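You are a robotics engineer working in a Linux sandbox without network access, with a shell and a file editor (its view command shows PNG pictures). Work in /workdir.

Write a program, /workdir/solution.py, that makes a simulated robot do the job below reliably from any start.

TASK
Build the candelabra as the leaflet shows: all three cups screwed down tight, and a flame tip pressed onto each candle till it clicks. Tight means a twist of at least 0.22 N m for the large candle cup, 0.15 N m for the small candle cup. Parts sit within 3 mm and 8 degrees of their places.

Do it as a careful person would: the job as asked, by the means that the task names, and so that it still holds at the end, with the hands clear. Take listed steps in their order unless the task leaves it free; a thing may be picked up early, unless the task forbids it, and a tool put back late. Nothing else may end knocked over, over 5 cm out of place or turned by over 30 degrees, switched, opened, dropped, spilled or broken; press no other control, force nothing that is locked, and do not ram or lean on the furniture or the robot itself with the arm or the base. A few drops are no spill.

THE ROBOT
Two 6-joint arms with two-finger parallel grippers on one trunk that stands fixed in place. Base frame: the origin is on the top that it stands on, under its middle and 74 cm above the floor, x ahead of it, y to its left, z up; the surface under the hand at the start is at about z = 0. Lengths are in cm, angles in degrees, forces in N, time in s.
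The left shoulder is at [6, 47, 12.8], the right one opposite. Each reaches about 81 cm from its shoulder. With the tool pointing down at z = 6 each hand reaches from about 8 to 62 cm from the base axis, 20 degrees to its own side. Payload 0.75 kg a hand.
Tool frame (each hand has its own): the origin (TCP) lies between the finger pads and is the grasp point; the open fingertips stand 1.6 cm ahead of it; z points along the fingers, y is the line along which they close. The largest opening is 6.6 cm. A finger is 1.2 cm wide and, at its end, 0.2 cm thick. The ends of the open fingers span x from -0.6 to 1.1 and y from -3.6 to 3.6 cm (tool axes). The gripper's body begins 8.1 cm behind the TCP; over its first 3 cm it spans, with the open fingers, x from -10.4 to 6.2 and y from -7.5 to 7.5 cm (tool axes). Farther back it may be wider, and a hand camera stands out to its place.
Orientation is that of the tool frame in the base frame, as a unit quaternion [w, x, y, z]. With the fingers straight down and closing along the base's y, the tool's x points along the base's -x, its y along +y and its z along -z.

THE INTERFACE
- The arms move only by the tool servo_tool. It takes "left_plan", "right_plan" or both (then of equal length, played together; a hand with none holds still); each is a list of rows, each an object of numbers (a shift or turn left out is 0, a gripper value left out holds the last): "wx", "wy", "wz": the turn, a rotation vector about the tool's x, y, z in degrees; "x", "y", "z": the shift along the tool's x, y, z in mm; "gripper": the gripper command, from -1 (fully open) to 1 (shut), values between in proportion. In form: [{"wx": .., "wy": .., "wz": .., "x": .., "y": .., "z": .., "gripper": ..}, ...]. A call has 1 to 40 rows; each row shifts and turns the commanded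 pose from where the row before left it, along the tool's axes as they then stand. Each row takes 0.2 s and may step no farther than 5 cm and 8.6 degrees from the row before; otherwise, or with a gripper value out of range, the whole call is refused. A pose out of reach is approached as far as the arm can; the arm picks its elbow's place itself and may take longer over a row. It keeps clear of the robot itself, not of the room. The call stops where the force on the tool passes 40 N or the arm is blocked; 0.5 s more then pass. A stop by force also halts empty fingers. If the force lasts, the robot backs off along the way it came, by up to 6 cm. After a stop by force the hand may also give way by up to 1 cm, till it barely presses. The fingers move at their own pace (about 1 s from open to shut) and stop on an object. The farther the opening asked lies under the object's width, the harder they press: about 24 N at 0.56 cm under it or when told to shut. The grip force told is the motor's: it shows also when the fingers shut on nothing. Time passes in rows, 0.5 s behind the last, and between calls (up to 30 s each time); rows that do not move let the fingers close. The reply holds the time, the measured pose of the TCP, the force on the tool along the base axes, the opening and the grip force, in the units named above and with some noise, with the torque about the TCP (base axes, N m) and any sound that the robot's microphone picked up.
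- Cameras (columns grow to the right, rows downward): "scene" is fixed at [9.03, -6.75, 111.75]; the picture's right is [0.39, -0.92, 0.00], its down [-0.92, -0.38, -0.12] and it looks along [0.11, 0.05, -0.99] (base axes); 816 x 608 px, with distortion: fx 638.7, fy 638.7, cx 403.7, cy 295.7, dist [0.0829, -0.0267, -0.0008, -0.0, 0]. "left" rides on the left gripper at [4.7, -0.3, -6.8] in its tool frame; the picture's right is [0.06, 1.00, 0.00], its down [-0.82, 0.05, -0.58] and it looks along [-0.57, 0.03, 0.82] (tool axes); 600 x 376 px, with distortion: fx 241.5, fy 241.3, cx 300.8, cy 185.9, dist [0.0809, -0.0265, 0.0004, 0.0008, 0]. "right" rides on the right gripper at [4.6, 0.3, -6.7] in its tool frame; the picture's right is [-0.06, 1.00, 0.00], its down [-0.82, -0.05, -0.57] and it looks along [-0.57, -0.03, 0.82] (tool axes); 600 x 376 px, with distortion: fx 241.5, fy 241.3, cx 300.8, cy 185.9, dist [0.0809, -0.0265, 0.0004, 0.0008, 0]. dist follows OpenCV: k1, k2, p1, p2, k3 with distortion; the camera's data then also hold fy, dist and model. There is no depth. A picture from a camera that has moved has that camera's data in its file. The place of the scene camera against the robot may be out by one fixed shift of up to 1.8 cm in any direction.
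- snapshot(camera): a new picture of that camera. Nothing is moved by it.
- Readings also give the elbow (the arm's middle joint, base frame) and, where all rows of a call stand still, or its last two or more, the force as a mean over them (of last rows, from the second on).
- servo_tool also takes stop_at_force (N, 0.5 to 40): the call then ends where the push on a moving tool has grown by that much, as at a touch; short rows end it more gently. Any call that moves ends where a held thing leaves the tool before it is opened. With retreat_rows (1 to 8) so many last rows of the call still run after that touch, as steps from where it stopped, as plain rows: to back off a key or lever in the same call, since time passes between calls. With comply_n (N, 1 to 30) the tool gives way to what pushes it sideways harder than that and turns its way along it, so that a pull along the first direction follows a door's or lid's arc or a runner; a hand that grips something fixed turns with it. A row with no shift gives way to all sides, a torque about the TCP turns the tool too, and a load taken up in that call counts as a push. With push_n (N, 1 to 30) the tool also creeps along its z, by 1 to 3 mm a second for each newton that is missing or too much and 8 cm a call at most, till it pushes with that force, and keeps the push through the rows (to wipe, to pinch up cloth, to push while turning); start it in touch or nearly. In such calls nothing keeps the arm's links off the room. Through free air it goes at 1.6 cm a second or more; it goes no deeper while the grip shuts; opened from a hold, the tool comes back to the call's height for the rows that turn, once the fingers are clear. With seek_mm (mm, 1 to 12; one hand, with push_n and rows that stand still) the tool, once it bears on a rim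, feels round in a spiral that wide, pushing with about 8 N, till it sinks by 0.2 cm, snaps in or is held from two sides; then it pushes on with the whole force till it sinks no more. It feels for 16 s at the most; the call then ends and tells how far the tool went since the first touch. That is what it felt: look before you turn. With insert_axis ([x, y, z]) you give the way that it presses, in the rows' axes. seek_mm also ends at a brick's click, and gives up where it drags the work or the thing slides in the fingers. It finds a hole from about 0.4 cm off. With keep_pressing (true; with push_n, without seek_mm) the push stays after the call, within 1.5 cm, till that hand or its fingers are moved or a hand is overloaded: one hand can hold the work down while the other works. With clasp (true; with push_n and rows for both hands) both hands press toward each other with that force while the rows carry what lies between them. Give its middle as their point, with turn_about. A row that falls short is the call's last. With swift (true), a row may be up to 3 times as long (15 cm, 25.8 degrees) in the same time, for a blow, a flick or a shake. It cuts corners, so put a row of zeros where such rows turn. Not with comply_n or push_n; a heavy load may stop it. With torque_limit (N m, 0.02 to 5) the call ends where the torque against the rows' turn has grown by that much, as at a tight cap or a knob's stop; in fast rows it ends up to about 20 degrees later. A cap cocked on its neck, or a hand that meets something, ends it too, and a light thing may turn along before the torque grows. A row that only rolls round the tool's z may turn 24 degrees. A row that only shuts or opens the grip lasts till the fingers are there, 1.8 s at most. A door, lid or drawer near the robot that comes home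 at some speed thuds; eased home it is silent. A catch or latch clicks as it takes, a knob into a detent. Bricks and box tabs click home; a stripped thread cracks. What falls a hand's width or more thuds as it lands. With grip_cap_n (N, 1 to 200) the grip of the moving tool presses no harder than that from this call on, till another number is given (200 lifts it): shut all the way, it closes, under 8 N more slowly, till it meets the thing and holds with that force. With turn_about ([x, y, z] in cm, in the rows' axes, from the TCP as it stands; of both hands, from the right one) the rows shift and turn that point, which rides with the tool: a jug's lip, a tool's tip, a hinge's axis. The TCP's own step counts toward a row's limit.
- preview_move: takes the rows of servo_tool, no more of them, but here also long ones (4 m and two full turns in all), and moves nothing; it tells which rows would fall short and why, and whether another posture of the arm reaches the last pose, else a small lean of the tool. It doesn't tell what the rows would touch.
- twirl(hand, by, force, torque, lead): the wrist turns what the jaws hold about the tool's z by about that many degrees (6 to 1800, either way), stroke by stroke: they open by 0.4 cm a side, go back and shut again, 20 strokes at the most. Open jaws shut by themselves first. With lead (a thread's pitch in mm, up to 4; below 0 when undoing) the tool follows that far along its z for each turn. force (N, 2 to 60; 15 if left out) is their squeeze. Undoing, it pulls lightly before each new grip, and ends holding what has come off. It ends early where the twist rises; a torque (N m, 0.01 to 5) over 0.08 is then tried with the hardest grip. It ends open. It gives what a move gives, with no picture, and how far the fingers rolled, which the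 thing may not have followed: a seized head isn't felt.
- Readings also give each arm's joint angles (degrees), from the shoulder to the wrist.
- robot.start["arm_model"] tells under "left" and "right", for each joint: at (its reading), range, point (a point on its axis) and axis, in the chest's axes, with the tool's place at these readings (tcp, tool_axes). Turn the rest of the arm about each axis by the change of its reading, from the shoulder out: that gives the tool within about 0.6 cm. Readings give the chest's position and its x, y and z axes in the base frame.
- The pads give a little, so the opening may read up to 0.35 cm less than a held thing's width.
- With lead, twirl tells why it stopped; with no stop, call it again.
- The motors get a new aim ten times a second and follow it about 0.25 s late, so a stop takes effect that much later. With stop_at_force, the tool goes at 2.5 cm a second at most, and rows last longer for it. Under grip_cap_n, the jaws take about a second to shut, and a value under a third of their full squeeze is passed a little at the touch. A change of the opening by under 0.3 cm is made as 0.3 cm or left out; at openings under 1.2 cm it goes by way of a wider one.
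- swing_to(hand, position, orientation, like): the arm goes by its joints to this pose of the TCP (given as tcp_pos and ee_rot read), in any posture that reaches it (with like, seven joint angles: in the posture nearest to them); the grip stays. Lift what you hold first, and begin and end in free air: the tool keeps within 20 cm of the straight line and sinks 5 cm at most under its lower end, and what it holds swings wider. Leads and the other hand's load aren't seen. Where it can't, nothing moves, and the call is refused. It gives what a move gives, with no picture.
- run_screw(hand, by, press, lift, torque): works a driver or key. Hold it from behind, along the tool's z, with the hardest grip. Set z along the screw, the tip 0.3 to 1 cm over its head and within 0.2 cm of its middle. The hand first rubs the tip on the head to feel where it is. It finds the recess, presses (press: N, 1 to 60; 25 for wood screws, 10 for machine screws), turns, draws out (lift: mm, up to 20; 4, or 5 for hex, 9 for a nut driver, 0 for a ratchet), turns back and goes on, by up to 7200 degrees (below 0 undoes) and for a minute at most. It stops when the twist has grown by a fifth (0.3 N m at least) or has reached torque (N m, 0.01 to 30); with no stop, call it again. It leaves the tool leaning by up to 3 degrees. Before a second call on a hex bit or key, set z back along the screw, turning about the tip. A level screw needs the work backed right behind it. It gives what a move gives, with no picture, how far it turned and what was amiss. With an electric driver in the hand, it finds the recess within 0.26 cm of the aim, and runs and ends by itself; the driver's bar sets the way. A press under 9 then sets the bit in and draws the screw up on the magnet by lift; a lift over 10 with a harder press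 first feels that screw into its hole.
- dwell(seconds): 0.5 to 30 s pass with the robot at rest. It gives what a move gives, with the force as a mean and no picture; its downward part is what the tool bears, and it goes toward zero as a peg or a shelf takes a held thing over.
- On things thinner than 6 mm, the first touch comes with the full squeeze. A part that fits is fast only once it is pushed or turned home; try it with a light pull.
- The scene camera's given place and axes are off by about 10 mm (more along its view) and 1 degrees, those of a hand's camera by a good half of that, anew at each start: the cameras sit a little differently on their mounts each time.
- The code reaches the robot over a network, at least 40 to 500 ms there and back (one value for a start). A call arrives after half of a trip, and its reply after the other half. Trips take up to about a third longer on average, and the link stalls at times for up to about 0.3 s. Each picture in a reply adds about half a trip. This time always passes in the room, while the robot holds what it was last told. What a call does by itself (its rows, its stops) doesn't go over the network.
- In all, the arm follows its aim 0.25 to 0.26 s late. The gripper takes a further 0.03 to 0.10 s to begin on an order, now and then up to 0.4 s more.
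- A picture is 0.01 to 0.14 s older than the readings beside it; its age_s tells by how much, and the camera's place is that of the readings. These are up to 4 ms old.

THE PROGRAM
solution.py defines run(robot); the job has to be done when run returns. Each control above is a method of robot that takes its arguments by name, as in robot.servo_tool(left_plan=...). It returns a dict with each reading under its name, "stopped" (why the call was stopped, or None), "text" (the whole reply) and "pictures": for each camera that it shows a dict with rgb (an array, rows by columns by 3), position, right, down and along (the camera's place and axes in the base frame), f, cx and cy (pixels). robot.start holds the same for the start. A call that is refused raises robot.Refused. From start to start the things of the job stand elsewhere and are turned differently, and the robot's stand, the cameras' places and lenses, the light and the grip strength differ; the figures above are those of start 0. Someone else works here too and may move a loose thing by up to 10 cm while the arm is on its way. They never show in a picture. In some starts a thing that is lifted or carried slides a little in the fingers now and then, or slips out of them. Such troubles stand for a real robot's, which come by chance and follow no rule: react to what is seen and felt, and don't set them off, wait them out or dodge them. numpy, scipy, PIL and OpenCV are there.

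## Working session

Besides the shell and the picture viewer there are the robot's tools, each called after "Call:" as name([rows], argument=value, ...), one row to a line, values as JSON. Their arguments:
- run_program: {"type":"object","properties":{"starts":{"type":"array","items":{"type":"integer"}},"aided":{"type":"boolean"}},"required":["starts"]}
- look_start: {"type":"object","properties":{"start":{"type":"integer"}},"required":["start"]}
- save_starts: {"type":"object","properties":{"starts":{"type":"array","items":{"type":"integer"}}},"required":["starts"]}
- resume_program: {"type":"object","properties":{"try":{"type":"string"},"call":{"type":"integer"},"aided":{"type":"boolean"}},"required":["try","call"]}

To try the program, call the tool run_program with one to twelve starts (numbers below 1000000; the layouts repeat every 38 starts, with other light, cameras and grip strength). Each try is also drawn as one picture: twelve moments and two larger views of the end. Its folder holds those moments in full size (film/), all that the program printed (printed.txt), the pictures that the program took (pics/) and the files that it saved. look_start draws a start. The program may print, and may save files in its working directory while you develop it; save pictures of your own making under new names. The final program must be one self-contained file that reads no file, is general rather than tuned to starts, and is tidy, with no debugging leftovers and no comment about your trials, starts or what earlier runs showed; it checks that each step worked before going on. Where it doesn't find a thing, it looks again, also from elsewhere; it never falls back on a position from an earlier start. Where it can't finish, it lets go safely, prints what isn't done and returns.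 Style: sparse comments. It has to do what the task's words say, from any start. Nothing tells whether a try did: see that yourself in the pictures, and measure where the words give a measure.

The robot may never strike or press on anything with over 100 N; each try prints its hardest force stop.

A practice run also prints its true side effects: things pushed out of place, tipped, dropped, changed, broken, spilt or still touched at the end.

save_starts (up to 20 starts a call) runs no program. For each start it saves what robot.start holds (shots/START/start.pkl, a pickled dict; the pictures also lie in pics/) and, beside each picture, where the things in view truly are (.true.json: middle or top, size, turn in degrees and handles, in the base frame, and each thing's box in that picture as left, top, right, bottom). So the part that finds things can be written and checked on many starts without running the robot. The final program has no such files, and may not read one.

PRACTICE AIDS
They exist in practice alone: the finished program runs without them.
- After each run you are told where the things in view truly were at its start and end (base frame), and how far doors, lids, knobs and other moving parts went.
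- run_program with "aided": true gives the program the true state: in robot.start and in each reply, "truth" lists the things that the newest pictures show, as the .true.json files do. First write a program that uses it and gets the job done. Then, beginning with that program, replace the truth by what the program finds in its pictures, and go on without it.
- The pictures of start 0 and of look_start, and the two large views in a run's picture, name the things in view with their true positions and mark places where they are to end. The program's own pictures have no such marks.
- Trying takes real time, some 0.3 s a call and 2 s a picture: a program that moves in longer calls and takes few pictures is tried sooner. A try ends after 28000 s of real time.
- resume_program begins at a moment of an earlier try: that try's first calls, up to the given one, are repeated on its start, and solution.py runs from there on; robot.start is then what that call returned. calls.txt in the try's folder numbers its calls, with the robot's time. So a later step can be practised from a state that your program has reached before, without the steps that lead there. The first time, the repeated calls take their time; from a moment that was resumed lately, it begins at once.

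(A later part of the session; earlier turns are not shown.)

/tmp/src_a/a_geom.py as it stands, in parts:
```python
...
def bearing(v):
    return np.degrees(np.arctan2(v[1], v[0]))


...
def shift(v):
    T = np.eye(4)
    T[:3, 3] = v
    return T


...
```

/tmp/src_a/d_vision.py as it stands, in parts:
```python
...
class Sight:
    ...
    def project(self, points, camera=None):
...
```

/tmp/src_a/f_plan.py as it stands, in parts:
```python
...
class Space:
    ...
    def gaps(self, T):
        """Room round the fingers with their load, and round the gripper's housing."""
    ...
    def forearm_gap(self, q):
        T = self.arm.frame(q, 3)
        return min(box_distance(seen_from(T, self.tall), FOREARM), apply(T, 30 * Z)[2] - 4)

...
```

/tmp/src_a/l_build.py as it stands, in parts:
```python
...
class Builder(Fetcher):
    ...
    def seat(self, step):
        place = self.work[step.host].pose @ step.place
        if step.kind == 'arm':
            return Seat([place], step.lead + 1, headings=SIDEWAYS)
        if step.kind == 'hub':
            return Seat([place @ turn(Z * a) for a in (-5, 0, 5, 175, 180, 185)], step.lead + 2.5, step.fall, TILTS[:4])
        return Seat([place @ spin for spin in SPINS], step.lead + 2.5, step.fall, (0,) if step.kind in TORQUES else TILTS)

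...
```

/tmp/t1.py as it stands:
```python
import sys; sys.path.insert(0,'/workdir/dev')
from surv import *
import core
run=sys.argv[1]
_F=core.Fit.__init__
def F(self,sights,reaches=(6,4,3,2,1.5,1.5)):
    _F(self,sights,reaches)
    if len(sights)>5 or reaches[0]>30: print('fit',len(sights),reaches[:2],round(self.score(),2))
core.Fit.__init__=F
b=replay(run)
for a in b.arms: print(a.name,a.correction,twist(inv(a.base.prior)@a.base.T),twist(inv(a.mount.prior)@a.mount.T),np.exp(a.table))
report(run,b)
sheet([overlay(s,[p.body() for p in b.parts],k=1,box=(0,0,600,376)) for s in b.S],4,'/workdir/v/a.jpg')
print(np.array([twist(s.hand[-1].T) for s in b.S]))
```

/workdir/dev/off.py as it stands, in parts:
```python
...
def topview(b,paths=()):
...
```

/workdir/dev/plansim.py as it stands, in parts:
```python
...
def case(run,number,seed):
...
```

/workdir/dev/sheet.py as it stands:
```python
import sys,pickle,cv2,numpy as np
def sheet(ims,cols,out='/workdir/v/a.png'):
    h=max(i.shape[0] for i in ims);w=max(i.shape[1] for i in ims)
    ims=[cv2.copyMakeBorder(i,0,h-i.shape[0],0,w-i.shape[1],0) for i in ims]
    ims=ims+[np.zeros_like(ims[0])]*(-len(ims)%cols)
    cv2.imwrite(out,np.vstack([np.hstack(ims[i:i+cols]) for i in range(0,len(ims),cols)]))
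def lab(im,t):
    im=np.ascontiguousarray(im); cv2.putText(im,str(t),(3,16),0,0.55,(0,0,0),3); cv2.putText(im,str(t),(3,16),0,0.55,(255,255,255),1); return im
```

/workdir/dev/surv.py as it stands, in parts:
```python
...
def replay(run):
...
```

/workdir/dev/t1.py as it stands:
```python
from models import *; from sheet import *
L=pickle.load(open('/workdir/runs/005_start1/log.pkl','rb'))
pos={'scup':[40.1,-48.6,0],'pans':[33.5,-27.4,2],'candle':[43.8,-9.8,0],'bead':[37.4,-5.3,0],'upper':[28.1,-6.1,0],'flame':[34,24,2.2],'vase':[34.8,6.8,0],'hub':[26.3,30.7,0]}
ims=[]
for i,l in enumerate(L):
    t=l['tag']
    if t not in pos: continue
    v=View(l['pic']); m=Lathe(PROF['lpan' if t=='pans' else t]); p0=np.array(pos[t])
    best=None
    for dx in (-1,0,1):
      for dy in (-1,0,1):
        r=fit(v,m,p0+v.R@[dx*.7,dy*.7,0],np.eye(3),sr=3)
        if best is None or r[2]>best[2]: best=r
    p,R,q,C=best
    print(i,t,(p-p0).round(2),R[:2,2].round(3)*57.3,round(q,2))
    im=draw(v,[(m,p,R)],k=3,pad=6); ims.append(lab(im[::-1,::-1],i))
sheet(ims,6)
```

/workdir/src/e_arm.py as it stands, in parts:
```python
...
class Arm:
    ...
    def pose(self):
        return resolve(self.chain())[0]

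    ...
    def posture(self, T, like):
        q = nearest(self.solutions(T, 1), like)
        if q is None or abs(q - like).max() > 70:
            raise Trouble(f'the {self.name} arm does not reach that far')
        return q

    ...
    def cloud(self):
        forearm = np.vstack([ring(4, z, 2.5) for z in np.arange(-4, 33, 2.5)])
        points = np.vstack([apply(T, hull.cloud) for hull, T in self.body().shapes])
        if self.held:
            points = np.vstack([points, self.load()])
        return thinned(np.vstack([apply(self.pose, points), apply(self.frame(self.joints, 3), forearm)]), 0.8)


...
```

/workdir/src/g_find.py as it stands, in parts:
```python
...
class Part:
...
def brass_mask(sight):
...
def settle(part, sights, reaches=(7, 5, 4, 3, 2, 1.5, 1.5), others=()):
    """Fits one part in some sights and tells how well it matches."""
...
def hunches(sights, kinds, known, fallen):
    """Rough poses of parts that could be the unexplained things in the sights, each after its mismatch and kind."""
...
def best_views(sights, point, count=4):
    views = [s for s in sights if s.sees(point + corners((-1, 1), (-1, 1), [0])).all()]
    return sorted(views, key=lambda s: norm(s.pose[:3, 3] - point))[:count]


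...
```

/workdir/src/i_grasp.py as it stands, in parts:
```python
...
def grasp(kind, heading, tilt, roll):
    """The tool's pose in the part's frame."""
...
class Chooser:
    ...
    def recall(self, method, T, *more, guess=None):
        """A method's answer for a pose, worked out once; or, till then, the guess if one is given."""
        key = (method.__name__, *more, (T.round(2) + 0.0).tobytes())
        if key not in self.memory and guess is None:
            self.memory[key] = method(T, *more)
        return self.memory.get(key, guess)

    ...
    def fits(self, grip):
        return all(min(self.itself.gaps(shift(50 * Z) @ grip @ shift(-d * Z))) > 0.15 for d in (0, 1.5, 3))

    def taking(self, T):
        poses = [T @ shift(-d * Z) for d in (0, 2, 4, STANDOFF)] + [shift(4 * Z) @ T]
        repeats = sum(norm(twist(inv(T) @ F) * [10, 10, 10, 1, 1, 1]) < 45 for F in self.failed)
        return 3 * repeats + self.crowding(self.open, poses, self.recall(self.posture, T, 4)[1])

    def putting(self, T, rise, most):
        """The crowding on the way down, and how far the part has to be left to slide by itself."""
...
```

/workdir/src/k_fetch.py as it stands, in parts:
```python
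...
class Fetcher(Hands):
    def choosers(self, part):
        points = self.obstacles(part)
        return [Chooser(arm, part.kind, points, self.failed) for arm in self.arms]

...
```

```bash
cd /workdir; cat /tmp/s1.txt /tmp/s2.txt | cut -c1-170; cat > /tmp/t4.py <<'E'
import sys; sys.path.insert(0,'/workdir/dev')
from plansim import *
ims=[]
for run,n,seed in (('65',4,4),('65',4,9),('72',15,46),('42',12,62),('70',8,84),('70',18,97)):
    Builder.fetch=lambda *a:None
    b,part,step=case('042_start'+run,n,seed); topview(b,[part.cloud()]); ims.append(cv2.imread('/workdir/v/a.png')[100:600,200:800])
    ch=b.choosers(part)
    for c in ch:
        G=[(t,h,r) for t in TILTS+(90,) for h in range(0,360,15) for r in (0,180) if c.recall(c.posture,part.pose@grasp(part.kind,h,t,r),4)[1] is not None and c.fits(grasp(part.kind,h,t,r))]
        F=[g for g in G if c.taking(part.pose@grasp(part.kind,g[1],g[0],g[2]))<99]
        print('  ',c.arm.name,len(G),collections.Counter(g[0] for g in F))
sheet(ims,3,'/workdir/v/a.jpg')
E
python3 /tmp/t4.py
```

```text
042_start42 1.0 19 [0.76 0.81] off 1.07 1.76 [ 1.5  0.3  0.2 -5.6 -0.9 -1.9  0.7  0.5 -0.2 -3.2  0.7 -0.2]
042_start42 16 missing [] []
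042_start43 1.0 19 [0.74 0.84] off 1.72 2.01 [ 0.1  0.1 -0.4  0.1 -0.  -4.3  0.8  0.4 -0.6 -2.2 -0.2  1.6]
042_start43 16 missing [] []
042_start48 1.0 19 [0.82 0.81] off 0.99 1.23 [-1.3 -0.2 -0.5  3.7 -0.6 -1.7 -0.3  0.3 -0.5 -0.2  1.2  0.3]
042_start48 16 missing [] []
042_start56 1.0 19 [0.82 0.84] off 0.93 1.33 [ 0.3  0.4 -0.  -1.2  0.8  0.5  0.1 -0.2  0.1 -0.4  0.5 -1.3]
042_start56 16 missing [] []
042_start58 1.2 19 [0.84 0.85] off 1.27 1.68 [-0.3  0.4 -0.6  1.2 -1.8 -1.2 -0.7  0.4  0.2  2.1 -2.3  0.3]
042_start58 16 missing [] [('foot', array([ 15.3, -12.9,   9.9]), array([ 16.33, -12.9 ,   9.85])), ('vase', array([29.3,  5.3,  2.4]), array([30.36,  5.41,  2.4 ])), ('b
042_start61 1.0 19 [0.82 0.8 ] off 0.89 0.91 [-0.2 -0.3  0.1  1.3 -0.2  3.   1.1  0.2 -0.5 -3.2 -0.6  0.6]
042_start61 16 missing [] []
042_start65 1.1 19 [0.84 0.85] off 1.43 1.17 [ 0.7  0.1  0.2 -0.3 -0.7 -2.8  0.6 -0.4 -0.1  0.4 -3.6  1.7]
042_start65 16 missing [] [('vase', array([42.8, -5.6,  2.4]), array([43.69, -5.26,  2.4 ])), ('bead', array([ 26. , -10.3,   1. ]), array([ 26.94, -10.15,   1.  ])), ('h
042_start70 1.1 16 [0.64 0.79] off 1.25 2.42 [-0.  -0.8 -0.3  3.4  0.1 -0.2  0.1  0.5 -0.1 -2.  -1.8 -0. ]
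042_start70 16 missing ['arm'] [('foot', array([ 13.2, -16.8,   9.9]), array([ 14.22, -16.85,   9.85])), ('vase', array([19.2, -4.3,  2.4]), array([20.3 , -4.38,  2.4 ]))
042_start72 1.2 19 [0.81 0.83] off 0.97 1.44 [-1.8  0.4 -0.4  4.6  0.1 -5.2 -0.9 -0.   0.1  2.4  2.  -0. ]
042_start72 16 missing [] []
042_start74 1.0 19 [0.83 0.81] off 1.3 1.15 [ 0.2  0.8 -0.5 -0.4  0.5 -1.   0.4  0.  -0.1 -1.5 -0.2  0.3]
042_start74 16 missing [] []
044_start76 1.1 19 [0.8  0.84] off 1.14 1.36 [ 0.5 -0.1 -0.2 -1.1  0.3 -0.9 -0.1 -0.   0.1  1.  -1.7 -3.3]
044_start76 16 missing [] []
044_start79 1.2 19 [0.8  0.85] off 1.62 1.93 [-0.   0.1  0.   1.5 -0.6  0.5  0.7  0.4 -0.  -0.8 -2.6 -0.2]
044_start79 16 missing [] [('small pan', array([ 31.7, -45.9,   2.6]), array([ 32.61, -45.82,   2.57])), ('candle', array([ 35.2, -56.5,   3.4]), array([ 36.24, -56.4 ,  
044_start82 1.1 18 [0.83 0.85] off 1.64 1.44 [ 0.8  0.4 -0.1 -3.4 -1.   0.4 -0.5 -0.2 -0.   0.6 -0.  -3.3]
044_start82 16 missing [] []
044_start83 0.9 19 [0.81 0.81] off 1.5 1.63 [ 0.  -0.4  0.6  1.7  1.3 -1.7  2.  -0.3 -0.2 -5.1 -0.3 -2.2]
044_start83 16 missing [] []
65 4 4 upper column [44.  1.] h 351 lean 90 ok 0s []
   left 23 Counter()
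   right 38 Counter()
65 4 9 upper column [25. -1.] h 23 lean 90 ok 0s []
   left 122 Counter()
   right 59 Counter()
72 15 46 candle [32. -1.] h 180 lean 90 ok 0s []
   left 188 Counter()
   right 204 Counter()
42 12 62 small cup [ 20. -27.] h 158 lean 87 ok 0s []
   left 16 Counter()
   right 234 Counter()
70 8 84 arm [17. 16.] h 234 lean -90 ok 0s []
   left 96 Counter({55: 2, 65: 2, 80: 2, 90: 2, 45: 1})
   right 116 Counter()
70 18 97 flame [24.  1.] h 352 lean 90 ok 0s []
   left 80 Counter()
   right 94 Counter()
```

View /workdir/v/a.jpg

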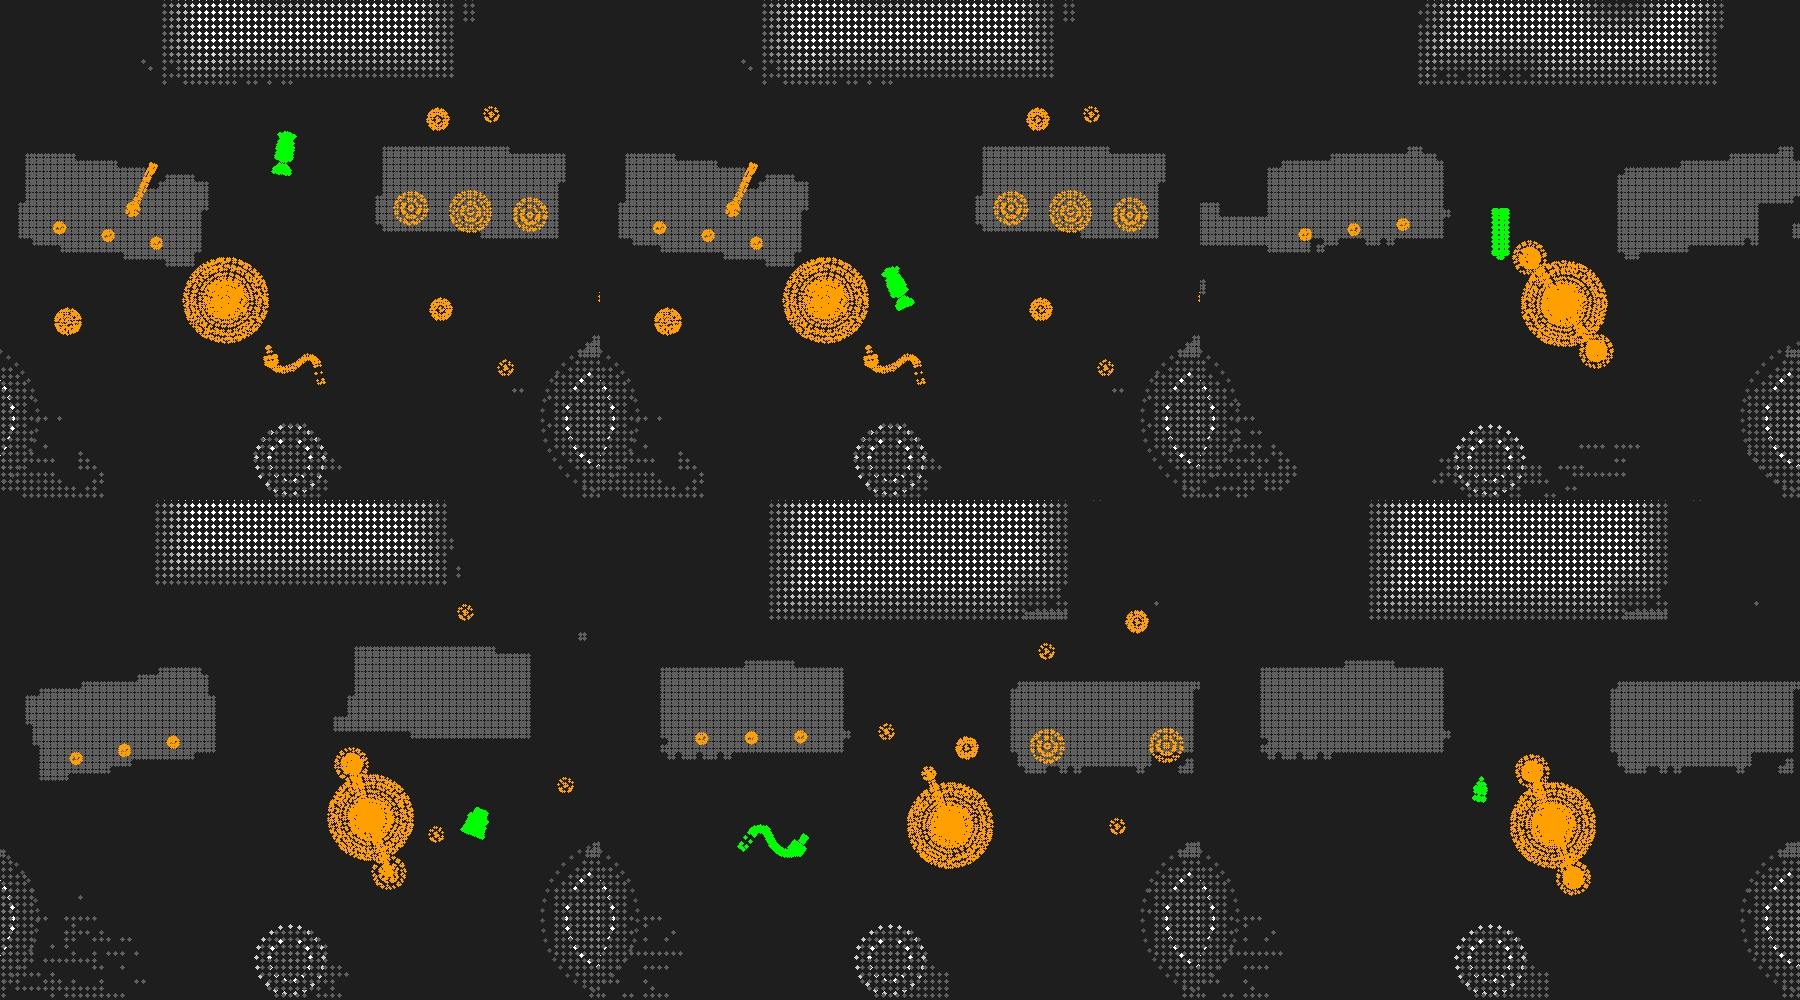

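```bash
cd /workdir; cat > /tmp/t4.py <<'E'
import sys; sys.path.insert(0,'/workdir/dev')
from plansim import *
Builder.fetch=lambda *a:None
for run,n,seed in (('65',4,9),('72',15,46)):
    b,part,step=case('042_start'+run,n,seed)
    for c in b.choosers(part):
        for t in (25,35,45,55,65,80):
          for r in (0,180):
            T=part.pose@grasp(part.kind,0,t,r); s,q=c.posture(T,4)
            if q is not None: print(c.arm.name,t,r,round(s,1),q.round(),np.array([c.open.gaps(T@shift(-d*Z)) for d in (0,3,6)]).min(0),round(c.open.forearm_gap(q),1))
b,part,step=case('042_start70',8,84); seat=b.seat(step); print(seat.poses[0][:3,3],bearing(seat.poses[0][:,0]))
for c in b.choosers(part):
    print(c.arm.name,'seat',[(t,h,r,round(s+c.putting(seat.poses[0]@grasp('arm',h,t,r),seat.rise,0)[0],1)) for t in TILTS for h in SIDEWAYS for r in (0,180) for s,q in [c.posture(seat.poses[0]@grasp('arm',h,t,r),seat.rise)] if q is not None and c.putting(seat.poses[0]@grasp('arm',h,t,r),seat.rise,0)[0]+s<12])
    print('take',[(t,h,r) for t in TILTS for h in range(0,360,15) for r in (0,180) if c.recall(c.posture,part.pose@grasp('arm',h,t,r),4)[1] is not None and c.taking(part.pose@grasp('arm',h,t,r))<99])
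E
python3 /tmp/t4.py; python3 /tmp/t1.py 042_start70 | head -9 | cut -c1-250; cat /tmp/s2.txt | tail -n +9 | cut -c1-150
```

```text
65 4 9 upper column [25. -1.] h 23 lean 90 ok 0s []
left 25 0 0.8 [-49.  57.  63. -59.  93. -53.] [ 0.35 -4.71] 5.7
left 25 180 0.7 [-49.  56.  63. -59.  93. 127.] [ 0.31 -1.42] 6.2
left 35 0 0.3 [-50.  52.  65. -51.  88. -56.] [ 0.29 -2.39] 6.0
left 35 180 0.3 [-51.  51.  66. -52.  88. 124.] [0.25 0.14] 5.9
left 45 0 0.2 [-53.  48.  67. -43.  83. -59.] [0.36 0.15] 5.8
left 45 180 0.2 [-53.  47.  68. -43.  82. 120.] [0.32 1.17] 5.5
left 55 0 0.1 [-56.  44.  69. -35.  78. -64.] [0.36 0.42] 3.7
left 55 180 0.1 [-56.  44.  69. -35.  78. 115.] [0.33 0.23] 3.4
left 65 0 0.1 [-59.  42.  70. -26.  74. -70.] [ 0.39 -0.1 ] 1.7
left 65 180 0.1 [-60.  41.  70. -26.  74. 109.] [ 0.37 -0.1 ] 1.5
left 80 0 0.0 [-65.  39.  71. -10.  71. -81.] [ 0.47 -0.1 ] 2.0
left 80 180 0.0 [-65.  39.  71. -10.  71.  98.] [ 0.46 -0.1 ] 2.1
right 65 180 4.2 [  61.   52.   50.   14.  101. -144.] [ 0.37 -0.1 ] 6.7
right 80 0 0.0 [64. 42. 66.  6. 83. 38.] [ 0.47 -0.1 ] 5.7
right 80 180 0.0 [  64.   41.   68.    6.   82. -142.] [ 0.46 -0.1 ] 5.7
72 15 46 candle [32. -1.] h 180 lean 90 ok 0s []
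left 25 0 0.5 [-80.  47.  83.  70.  69.  60.] [-0.08 -4.77] 3.5
left 25 180 0.5 [ -80.   46.   83.   70.   69. -119.] [ 0.02 -1.48] 3.7
left 35 0 0.4 [-78.  43.  82.  60.  64.  69.] [ 0.25 -2.43] 4.5
left 35 180 0.4 [ -78.   43.   82.   60.   64. -111.] [ 0.21 -0.84] 4.7
left 45 0 0.2 [-76.  41.  80.  48.  60.  79.] [ 0.29 -1.2 ] 3.5
left 45 180 0.2 [ -75.   41.   80.   48.   60. -100.] [ 0.26 -1.2 ] 3.4
left 55 0 0.1 [-73.  40.  78.  35.  59.  90.] [ 0.3  -1.08] 3.1
left 55 180 0.1 [-72.  39.  77.  35.  60. -89.] [ 0.27 -0.84] 3.2
left 65 0 0.1 [-69.  40.  74.  23.  61. 101.] [-0.42 -0.93] 1.8
left 65 180 0.1 [-69.  40.  73.  22.  61. -78.] [-0.54 -1.11] 1.6
left 80 0 0.0 [-64.  42.  65.   5.  69. 116.] [-0.68 -1.61] 0.5
left 80 180 0.0 [-63.  43.  64.   5.  69. -64.] [-0.6  -1.61] 0.3
right 25 0 0.6 [ 83.  43.  92. -79.  65. -50.] [-0.08 -4.77] -0.6
right 25 180 0.6 [ 83.  42.  92. -79.  65. 130.] [ 0.02 -1.48] -0.8
right 35 0 0.5 [ 81.  39.  92. -70.  59. -59.] [ 0.25 -2.43] -1.3
right 35 180 0.5 [ 80.  39.  91. -70.  59. 121.] [ 0.21 -0.84] -1.5
right 45 0 0.3 [ 78.  37.  90. -58.  55. -70.] [ 0.29 -1.2 ] -2.2
right 45 180 0.3 [ 78.  36.  90. -58.  55. 109.] [ 0.26 -1.2 ] -2.2
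right 55 0 0.2 [ 75.  35.  87. -45.  53. -82.] [ 0.3  -1.08] -1.2
right 55 180 0.2 [ 74.  35.  87. -44.  53.  97.] [ 0.27 -0.84] -1.1
right 65 0 0.1 [ 71.  35.  83. -31.  54. -95.] [-0.42 -0.93] -2.0
right 65 180 0.1 [ 71.  35.  83. -31.  55.  84.] [-0.54 -1.11] -1.9
right 80 0 0.0 [  66.   37.   76.  -13.   61. -111.] [-0.68 -1.61] -2.3
right 80 180 0.0 [ 65.  38.  75. -12.  62.  68.] [-0.6  -1.61] -2.8
70 8 84 arm [17. 16.] h 234 lean -90 ok 0s []
[17.46 -9.33 10.11] -157.87310184595248
left seat [(15, 90, 0, np.float64(4.2)), (15, 90, 180, np.float64(3.8)), (80, 60, 0, np.float64(4.3)), (80, 60, 180, np.float64(4.2))]
take [(45, 90, 180), (55, 90, 0), (55, 90, 180), (65, 90, 0), (65, 90, 180), (80, 90, 0), (80, 90, 180)]
right seat [(0, 60, 180, np.float64(1.5)), (0, 75, 0, np.float64(1.9)), (0, 75, 180, np.float64(1.4)), (0, 90, 0, np.float64(1.4)), (0, 90, 180, np.float64(1.4)), (0, 105, 0, np.float64(1.4)), (0, 105, 180, np.float64(1.4)), (0, 120, 0, np.float64(1.5)), (0, 120, 180, np.float64(1.6)), (0, 240, 0, np.float64(1.5)), (0, 255, 0, np.float64(1.4)), (0, 255, 180, np.float64(1.9)), (0, 270, 0, np.float64(1.4)), (0, 270, 180, np.float64(1.4)), (0, 285, 0, np.float64(1.4)), (0, 285, 180, np.float64(1.4)), (0, 300, 0, np.float64(1.6)), (0, 300, 180, np.float64(1.5)), (15, 90, 0, np.float64(1.6)), (15, 90, 180, np.float64(1.7)), (15, 105, 0, np.float64(1.1)), (15, 120, 0, np.float64(0.8)), (15, 240, 0, np.float64(0.8)), (15, 255, 0, np.float64(1.1)), (15, 255, 180, np.float64(1.3)), (15, 270, 0, np.float64(1.6)), (15, 270, 180, np.float64(1.6)), (25, 240, 0, np.float64(0.6)), (25, 255, 0, np.float64(0.9)), (25, 255, 180, np.float64(0.8)), (25, 270, 0, np.float64(1.5)), (25, 270, 180, np.float64(1.5)), (35, 240, 0, np.float64(0.4)), (35, 255, 0, np.float64(0.7)),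 (35, 255, 180, np.float64(0.6)), (35, 270, 0, np.float64(1.3)), (35, 270, 180, np.float64(1.2)), (45, 240, 0, np.float64(1.3)), (45, 255, 0, np.float64(0.7)), (45, 255, 180, np.float64(0.7)), (45, 270, 0, np.float64(1.1)), (45, 270, 180, np.float64(1.0)), (55, 240, 0, np.float64(8.7)), (55, 255, 0, np.float64(1.1)), (55, 255, 180, np.float64(1.1)), (55, 270, 0, np.float64(1.1)), (55, 270, 180, np.float64(1.2)), (55, 285, 0, np.float64(1.8)), (55, 285, 180, np.float64(1.6)), (65, 255, 0, np.float64(1.7)), (65, 255, 180, np.float64(1.8)), (65, 270, 0, np.float64(1.4)), (65, 270, 180, np.float64(1.4)), (65, 285, 0, np.float64(1.6)), (65, 285, 180, np.float64(1.7)), (80, 255, 0, np.float64(3.1)), (80, 255, 180, np.float64(3.2)), (80, 270, 0, np.float64(1.6)), (80, 270, 180, np.float64(2.2)), (80, 285, 0, np.float64(1.6)), (80, 285, 180, np.float64(1.6)), (80, 300, 180, np.float64(2.9))]
take []
fit 1 (60, 50) 0.84
fit 1 (60, 50) 0.84
fit 5 (35, 30) 0.84
fit 24 (8, 6) 0.83
fit 24 (6, 5) 0.75
left [-0.04 -0.78 -0.3   3.37  0.11 -0.19] [ 0.77 -0.39 -0.01  0.48  1.19 -0.  ] [-0.27 -0.23 -0.33  0.22  0.12 -0.63] [162.45 125.24  83.04]
right [ 0.15  0.52 -0.14 -2.02 -1.79 -0.03] [ 0.22  0.06  0.11 -0.17 -0.31  0.01] [-0.07 -0.21 -0.09 -0.01  0.13  0.17] [185.2  149.78 103.33]
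042_start70 16 missing ['arm'] [('foot', array([ 13.2, -16.8,   9.9]), array([ 14.22, -16.85,   9.85])), ('vase', array([19.2, -4.3,  2.4]), array([20.3 , -4.38,  2.4 ])), ('bead', array([15.6,  2.7,  1. ]), array([16.83,  2.76,  1.  ])), ('hub', arr
[[ 0.02  0.03  0.   -0.03  0.03 -0.  ]
044_start84 1.0 18 [0.77 0.87] off 1.31 1.37 [ 0.5  0.7 -0.4 -1.9  0.6  2.8 -0.7  0.3 -0.2  2.2  0.7 -2.4]
044_start84 16 missing [] []
044_start85 1.0 19 [0.84 0.71] off 1.18 1.53 [ 0.  -0.4  0.3 -0.5  0.1  1.3 -1.2  0.   0.1  4.   1.8 -4.8]
044_start85 16 missing [] []
044_start87 1.2 19 [0.86 0.8 ] off 0.9 1.73 [-0.4  0.3  0.2  0.2 -2.3  3.8 -0.8  0.2 -0.3  1.3  0.6 -2.7]
044_start87 16 missing [] [('hub', array([44.1, 32.1,  1.4]), array([45.11, 32.03,  1.38])), ('large cup', array([24.5, 42.2,  1.7]), array([25.5 , 42
```

View /workdir/v/a.jpg

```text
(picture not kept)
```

```bash
cd /workdir; cat > /tmp/t5.py <<'E'
import sys; sys.path.insert(0,'/workdir/dev')
from surv import *
import core
_b=core.bundle
def bu(sights,parts,extra,reaches):
    pre=[p.centre for p in parts]
    f=_b(sights,parts,extra,reaches)
    for p,c in zip(parts,pre):
        sc=[(round(sum(h for s,b,h,n in f.hits if b.chain is p.chain and s.arm.name==nm)/(1+sum(n for s,b,h,n in f.hits if b.chain is p.chain and s.arm.name==nm)),2)) for nm in('left','right')]
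        if min(sc)<.7: print(p.kind,c,p.centre,np.array(sc))
    return f
core.bundle=bu
b=replay(sys.argv[1]); ims=[]
for k in (5,6,15,17,18,3):
    s=b.S[k]; m=brass_mask(s); im=s.rgb[...,::-1].copy(); im[m^ndimage.binary_erosion(m)]=(0,255,0); u=s.project(np.array([38.,18,3])).astype(int).clip([100,70],[500,306]); ims.append(cv2.resize(im[u[1]-70:u[1]+70,u[0]-100:u[0]+100],None,fx=3,fy=3))
sheet(ims,3,'/workdir/v/a.jpg')
for m,k,T in hunches(b.S,['arm'],b.parts,False):
    p=Part(k,T); print(m,p.centre,settle(p,best_views(b.S,p.centre)),p.centre,p.cloud()[:,2].min())
E
python3 /tmp/t5.py 042_start70;  cat /tmp/s2.txt | tail -n +15 | cut -c1-150
```

```text
foot [ 14.57 -17.13   9.85] [ 14.71 -17.27   9.85] [0.43 0.87]
candle [ 45.06 -23.93   3.35] [ 44.71 -22.85   3.37] [0.63 0.78]
upper column [ 35.33 -52.24   2.79] [ 35.7 -51.3   2.8] [0.   0.88]
small cup [ 31.77 -11.97   1.7 ] [ 31.06 -11.25   1.71] [0.63 0.9 ]
candle [ 19.65 -33.17   3.35] [ 19.55 -32.61   3.37] [0.   0.76]
small cup [ 48.93 -37.18   1.7 ] [ 48.78 -35.86   1.7 ] [0.   0.82]
vase [21.11 -4.9   2.4 ] [20.32 -4.39  2.41] [0.62 0.83]
large pan [ 31.2  -32.15   2.64] [ 31.08 -31.3    2.62] [0.  0.7]
candle [34.5  -0.71  3.36] [33.52  0.23  3.37] [0.57 0.75]
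small pan [ 31.61 -23.6    2.64] [ 31.13 -22.77   2.6 ] [0.58 0.7 ]
flame [33.96 12.4   1.51] [32.87 12.17  1.51] [0.41 0.28]
small pan [ 30.91 -40.58   2.64] [ 31.   -39.81   2.65] [0.   0.67]
bead [17.72  2.78  1.  ] [16.78  2.69  0.99] [0.69 0.96]
large cup [18.34 11.56  1.69] [17.54 11.12  1.66] [0.6  0.91]
flame [33.91 19.55  3.59] [32.9  19.51  3.61] [0.6  0.78]
flame [33.56 27.1   3.6 ] [32.81 26.56  3.61] [0.56 0.71]
0.25042431556998235 [ 52.99 -19.08   2.72] 0.28268333751689173 [ 52.96 -19.08   2.76] -1.2757386998848554
0.25237434209783716 [ 52.47 -17.71   2.37] 0.40199290522184417 [ 52.37 -17.81   2.75] 0.155147649729507
0.2568590046052262 [ 52.18 -18.9    3.12] 0.3039484693435992 [ 52.16 -18.72   3.14] -0.7627764869744711
0.47431183392655935 [40.08 18.12  2.02] 0.5162151070918142 [40.43 18.04  2.52] -0.22727998619623946
0.4768723963000846 [40.02 18.01  1.86] 0.5106401040264565 [40.43 18.06  2.5 ] -0.24670853888819533
0.48683542192892426 [40.03 17.8   2.1 ] 0.5397587588588773 [40.46 18.05  2.57] -0.2118791901258732
0.8911220630570841 [50.27 -6.52  3.97] 0.28600713160228275 [50.04 -6.85  4.43] -0.10524679363416567
0.892733008751522 [50.16 -6.52  4.1 ] 0.2865566831601915 [50.02 -6.81  4.47] -0.05388525906674779
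0.897167956182636 [50.16 -6.81  4.11] 0.2790491624750504 [50.03 -6.95  4.3 ] -0.23230402798366256
0.05239332709011639 [66.09  9.73  4.27] 0.27472544756657175 [65.63  9.86  4.55] 1.1112952498811897
0.05942210928111438 [67.19  9.59  3.29] 0.30496598934219876 [67.27  9.42  3.09] -0.3398869400852558
0.07393535738837782 [66.96 10.23  3.37] 0.23178368512472286 [67.23  9.88  3.14] -0.14209576642447974
0.2862272922795624 [39.04 56.19  3.77] 0.2874845837960245 [39.14 55.98  3.33] -1.3255224894345299
0.28989236877561403 [39.51 59.15  1.22] 0.25100813659438004 [39.47 58.46  1.17] -1.6571686864850492
0.29050621117033437 [39.19 55.39  4.16] 0.3215292716433242 [38.97 55.41  3.75] -0.8434121475939247
0.052070565460808335 [ 52.07 -17.34   3.23] 0.32924945510181164 [ 51.97 -17.37   3.15] 1.1956647738450266
0.05216514957343698 [ 53.82 -17.59   3.64] 0.33115305210517937 [ 52.96 -17.67   3.75] 1.7619215318672712
0.05578498312775781 [ 53.95 -17.36   1.94] 0.3422045723817846 [ 53.18 -17.63   2.7 ] 0.8086553132775198
0.011664237866176043 [32.42 12.35  3.52] 0.12243748301471226 [31.9  13.34  3.7 ] -0.7154584403581012
0.014769257518872567 [31.69 12.97  4.09] 0.15506755331691938 [31.39 14.29  4.14] -0.42244643372971824
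0.015244061107246807 [31.88 13.18  4.33] 0.18602576079910665 [31.72 14.48  4.19] -0.6487924714314277
0.8595010932982051 [ 35.12 -11.98   5.3 ] 0.1486439644167797 [ 34.31 -11.75   5.48] 1.8255758026992597
0.886743480746939 [ 34.9  -14.97   3.1 ] 0.24242958121970518 [ 34.3  -16.16   2.88] 1.4086319796010165
0.8899432461793857 [ 35.02 -15.34   2.92] 0.24494039737845494 [ 34.55 -16.47   2.66] 1.2460565301877642
0.01058187466470646 [66.9   3.36  3.37] 0.2591390708012313 [67.11  4.05  3.27] 0.6762275691328918
0.01329089876514625 [67.51  2.44  2.93] 0.21986295715289564 [68.02  2.75  2.6 ] 1.052126996578877
0.014504080717946073 [67.92  2.18  2.6 ] 0.2086372816104993 [68.17  2.76  2.44] 0.6675121912723174
0.02840381485969124 [64.52 -1.55  5.14] 0.20606190484791298 [64.77 -1.19  5.15] 1.822370329194848
0.0288394913871906 [68.02 -3.88  4.78] 0.21529992667940465 [67.74 -3.74  4.95] 2.9956815589104484
0.030432164527485837 [68.1  -3.2   4.33] 0.23508301592904454 [68.47 -2.88  4.19] 2.2626115597047423
0.022091244038252897 [33.37 26.4   5.11] 0.1378816421781901 [33.34 26.62  5.16] 2.608319539629115
0.02555254852603601 [32.87 25.29  4.12] 0.18258464651351755 [32.85 25.28  4.42] 1.4891722085475259
0.03247432045490474 [33.21 29.95  5.22] 0.1584852849891998 [33.19 29.63  5.21] 1.2209275370590986
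0.15971608327949968 [33.03 12.14  1.22] 0.15927755845256306 [32.78 11.42  1.37] -3.2467741144765103
0.16811833410479862 [32.95 13.12  0.49] 0.22070157284410416 [33.01 14.12  0.1 ] -4.452696461928528
0.16929516977886822 [33.13 12.01  1.13] 0.1366357359334436 [32.87 11.51  1.4 ] -3.211450677069166
0.0 [32.39 20.21  3.04] 0.2059155173834524 [32.66 21.09  3.4 ] -0.08075686534029727
0.0 [33.34 23.14  4.8 ] 0.2338445563081814 [32.64 23.21  4.85] 0.6789993552827651
0.0 [32.   21.31  2.14] 0.21298849664742106 [32.05 22.76  2.59] -0.9352851920607002
0.0 [16.51 31.57  1.94] 0.38466205125386227 [15.65 31.53  1.29] -0.8941190481110151
0.0 [16.37 31.56  1.52] 0.31212292910298206 [15.97 31.89  1.56] 0.17947579483300613
0.0006363018394365213 [17.37 32.83  2.67] 0.27529699505994654 [16.47 32.39  2.6 ] 0.019974915122919407
0.06033229282217339 [14.2  35.55  1.58] 0.373424780075392 [14.3  35.32  1.76] -0.817045818427157
0.06678996663960769 [16.21 36.66  3.68] 0.2733405922143307 [16.1  36.82  3.93] 1.8829718842745513
0.07723536243213668 [14.87 39.36  2.77] 0.23248728061226337 [15.06 38.62  2.73] -0.8166091838680565
044_start89 1.1 19 [0.82 0.79] off 0.92 1.06 [-1.1  0.5  0.   4.1 -2.9 -2.7 -0.8  0.4 -0.3  3.  -2.4 -5.1]
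044_start89 16 missing [] [('foot', array([ 37.6, -14.3,   9.9]), array([ 38.68, -14.04,   9.85])), ('vase', array([ 15.8, -18.5,   2.4]), array([ 16.
044_start91 1.0 19 [0.81 0.72] off 1.5 0.99 [-0.2 -0.  -0.3  0.1  1.2  0.5 -0.3 -0.2  0.2  0.8  1.1 -0.8]
044_start91 16 missing [] []
```

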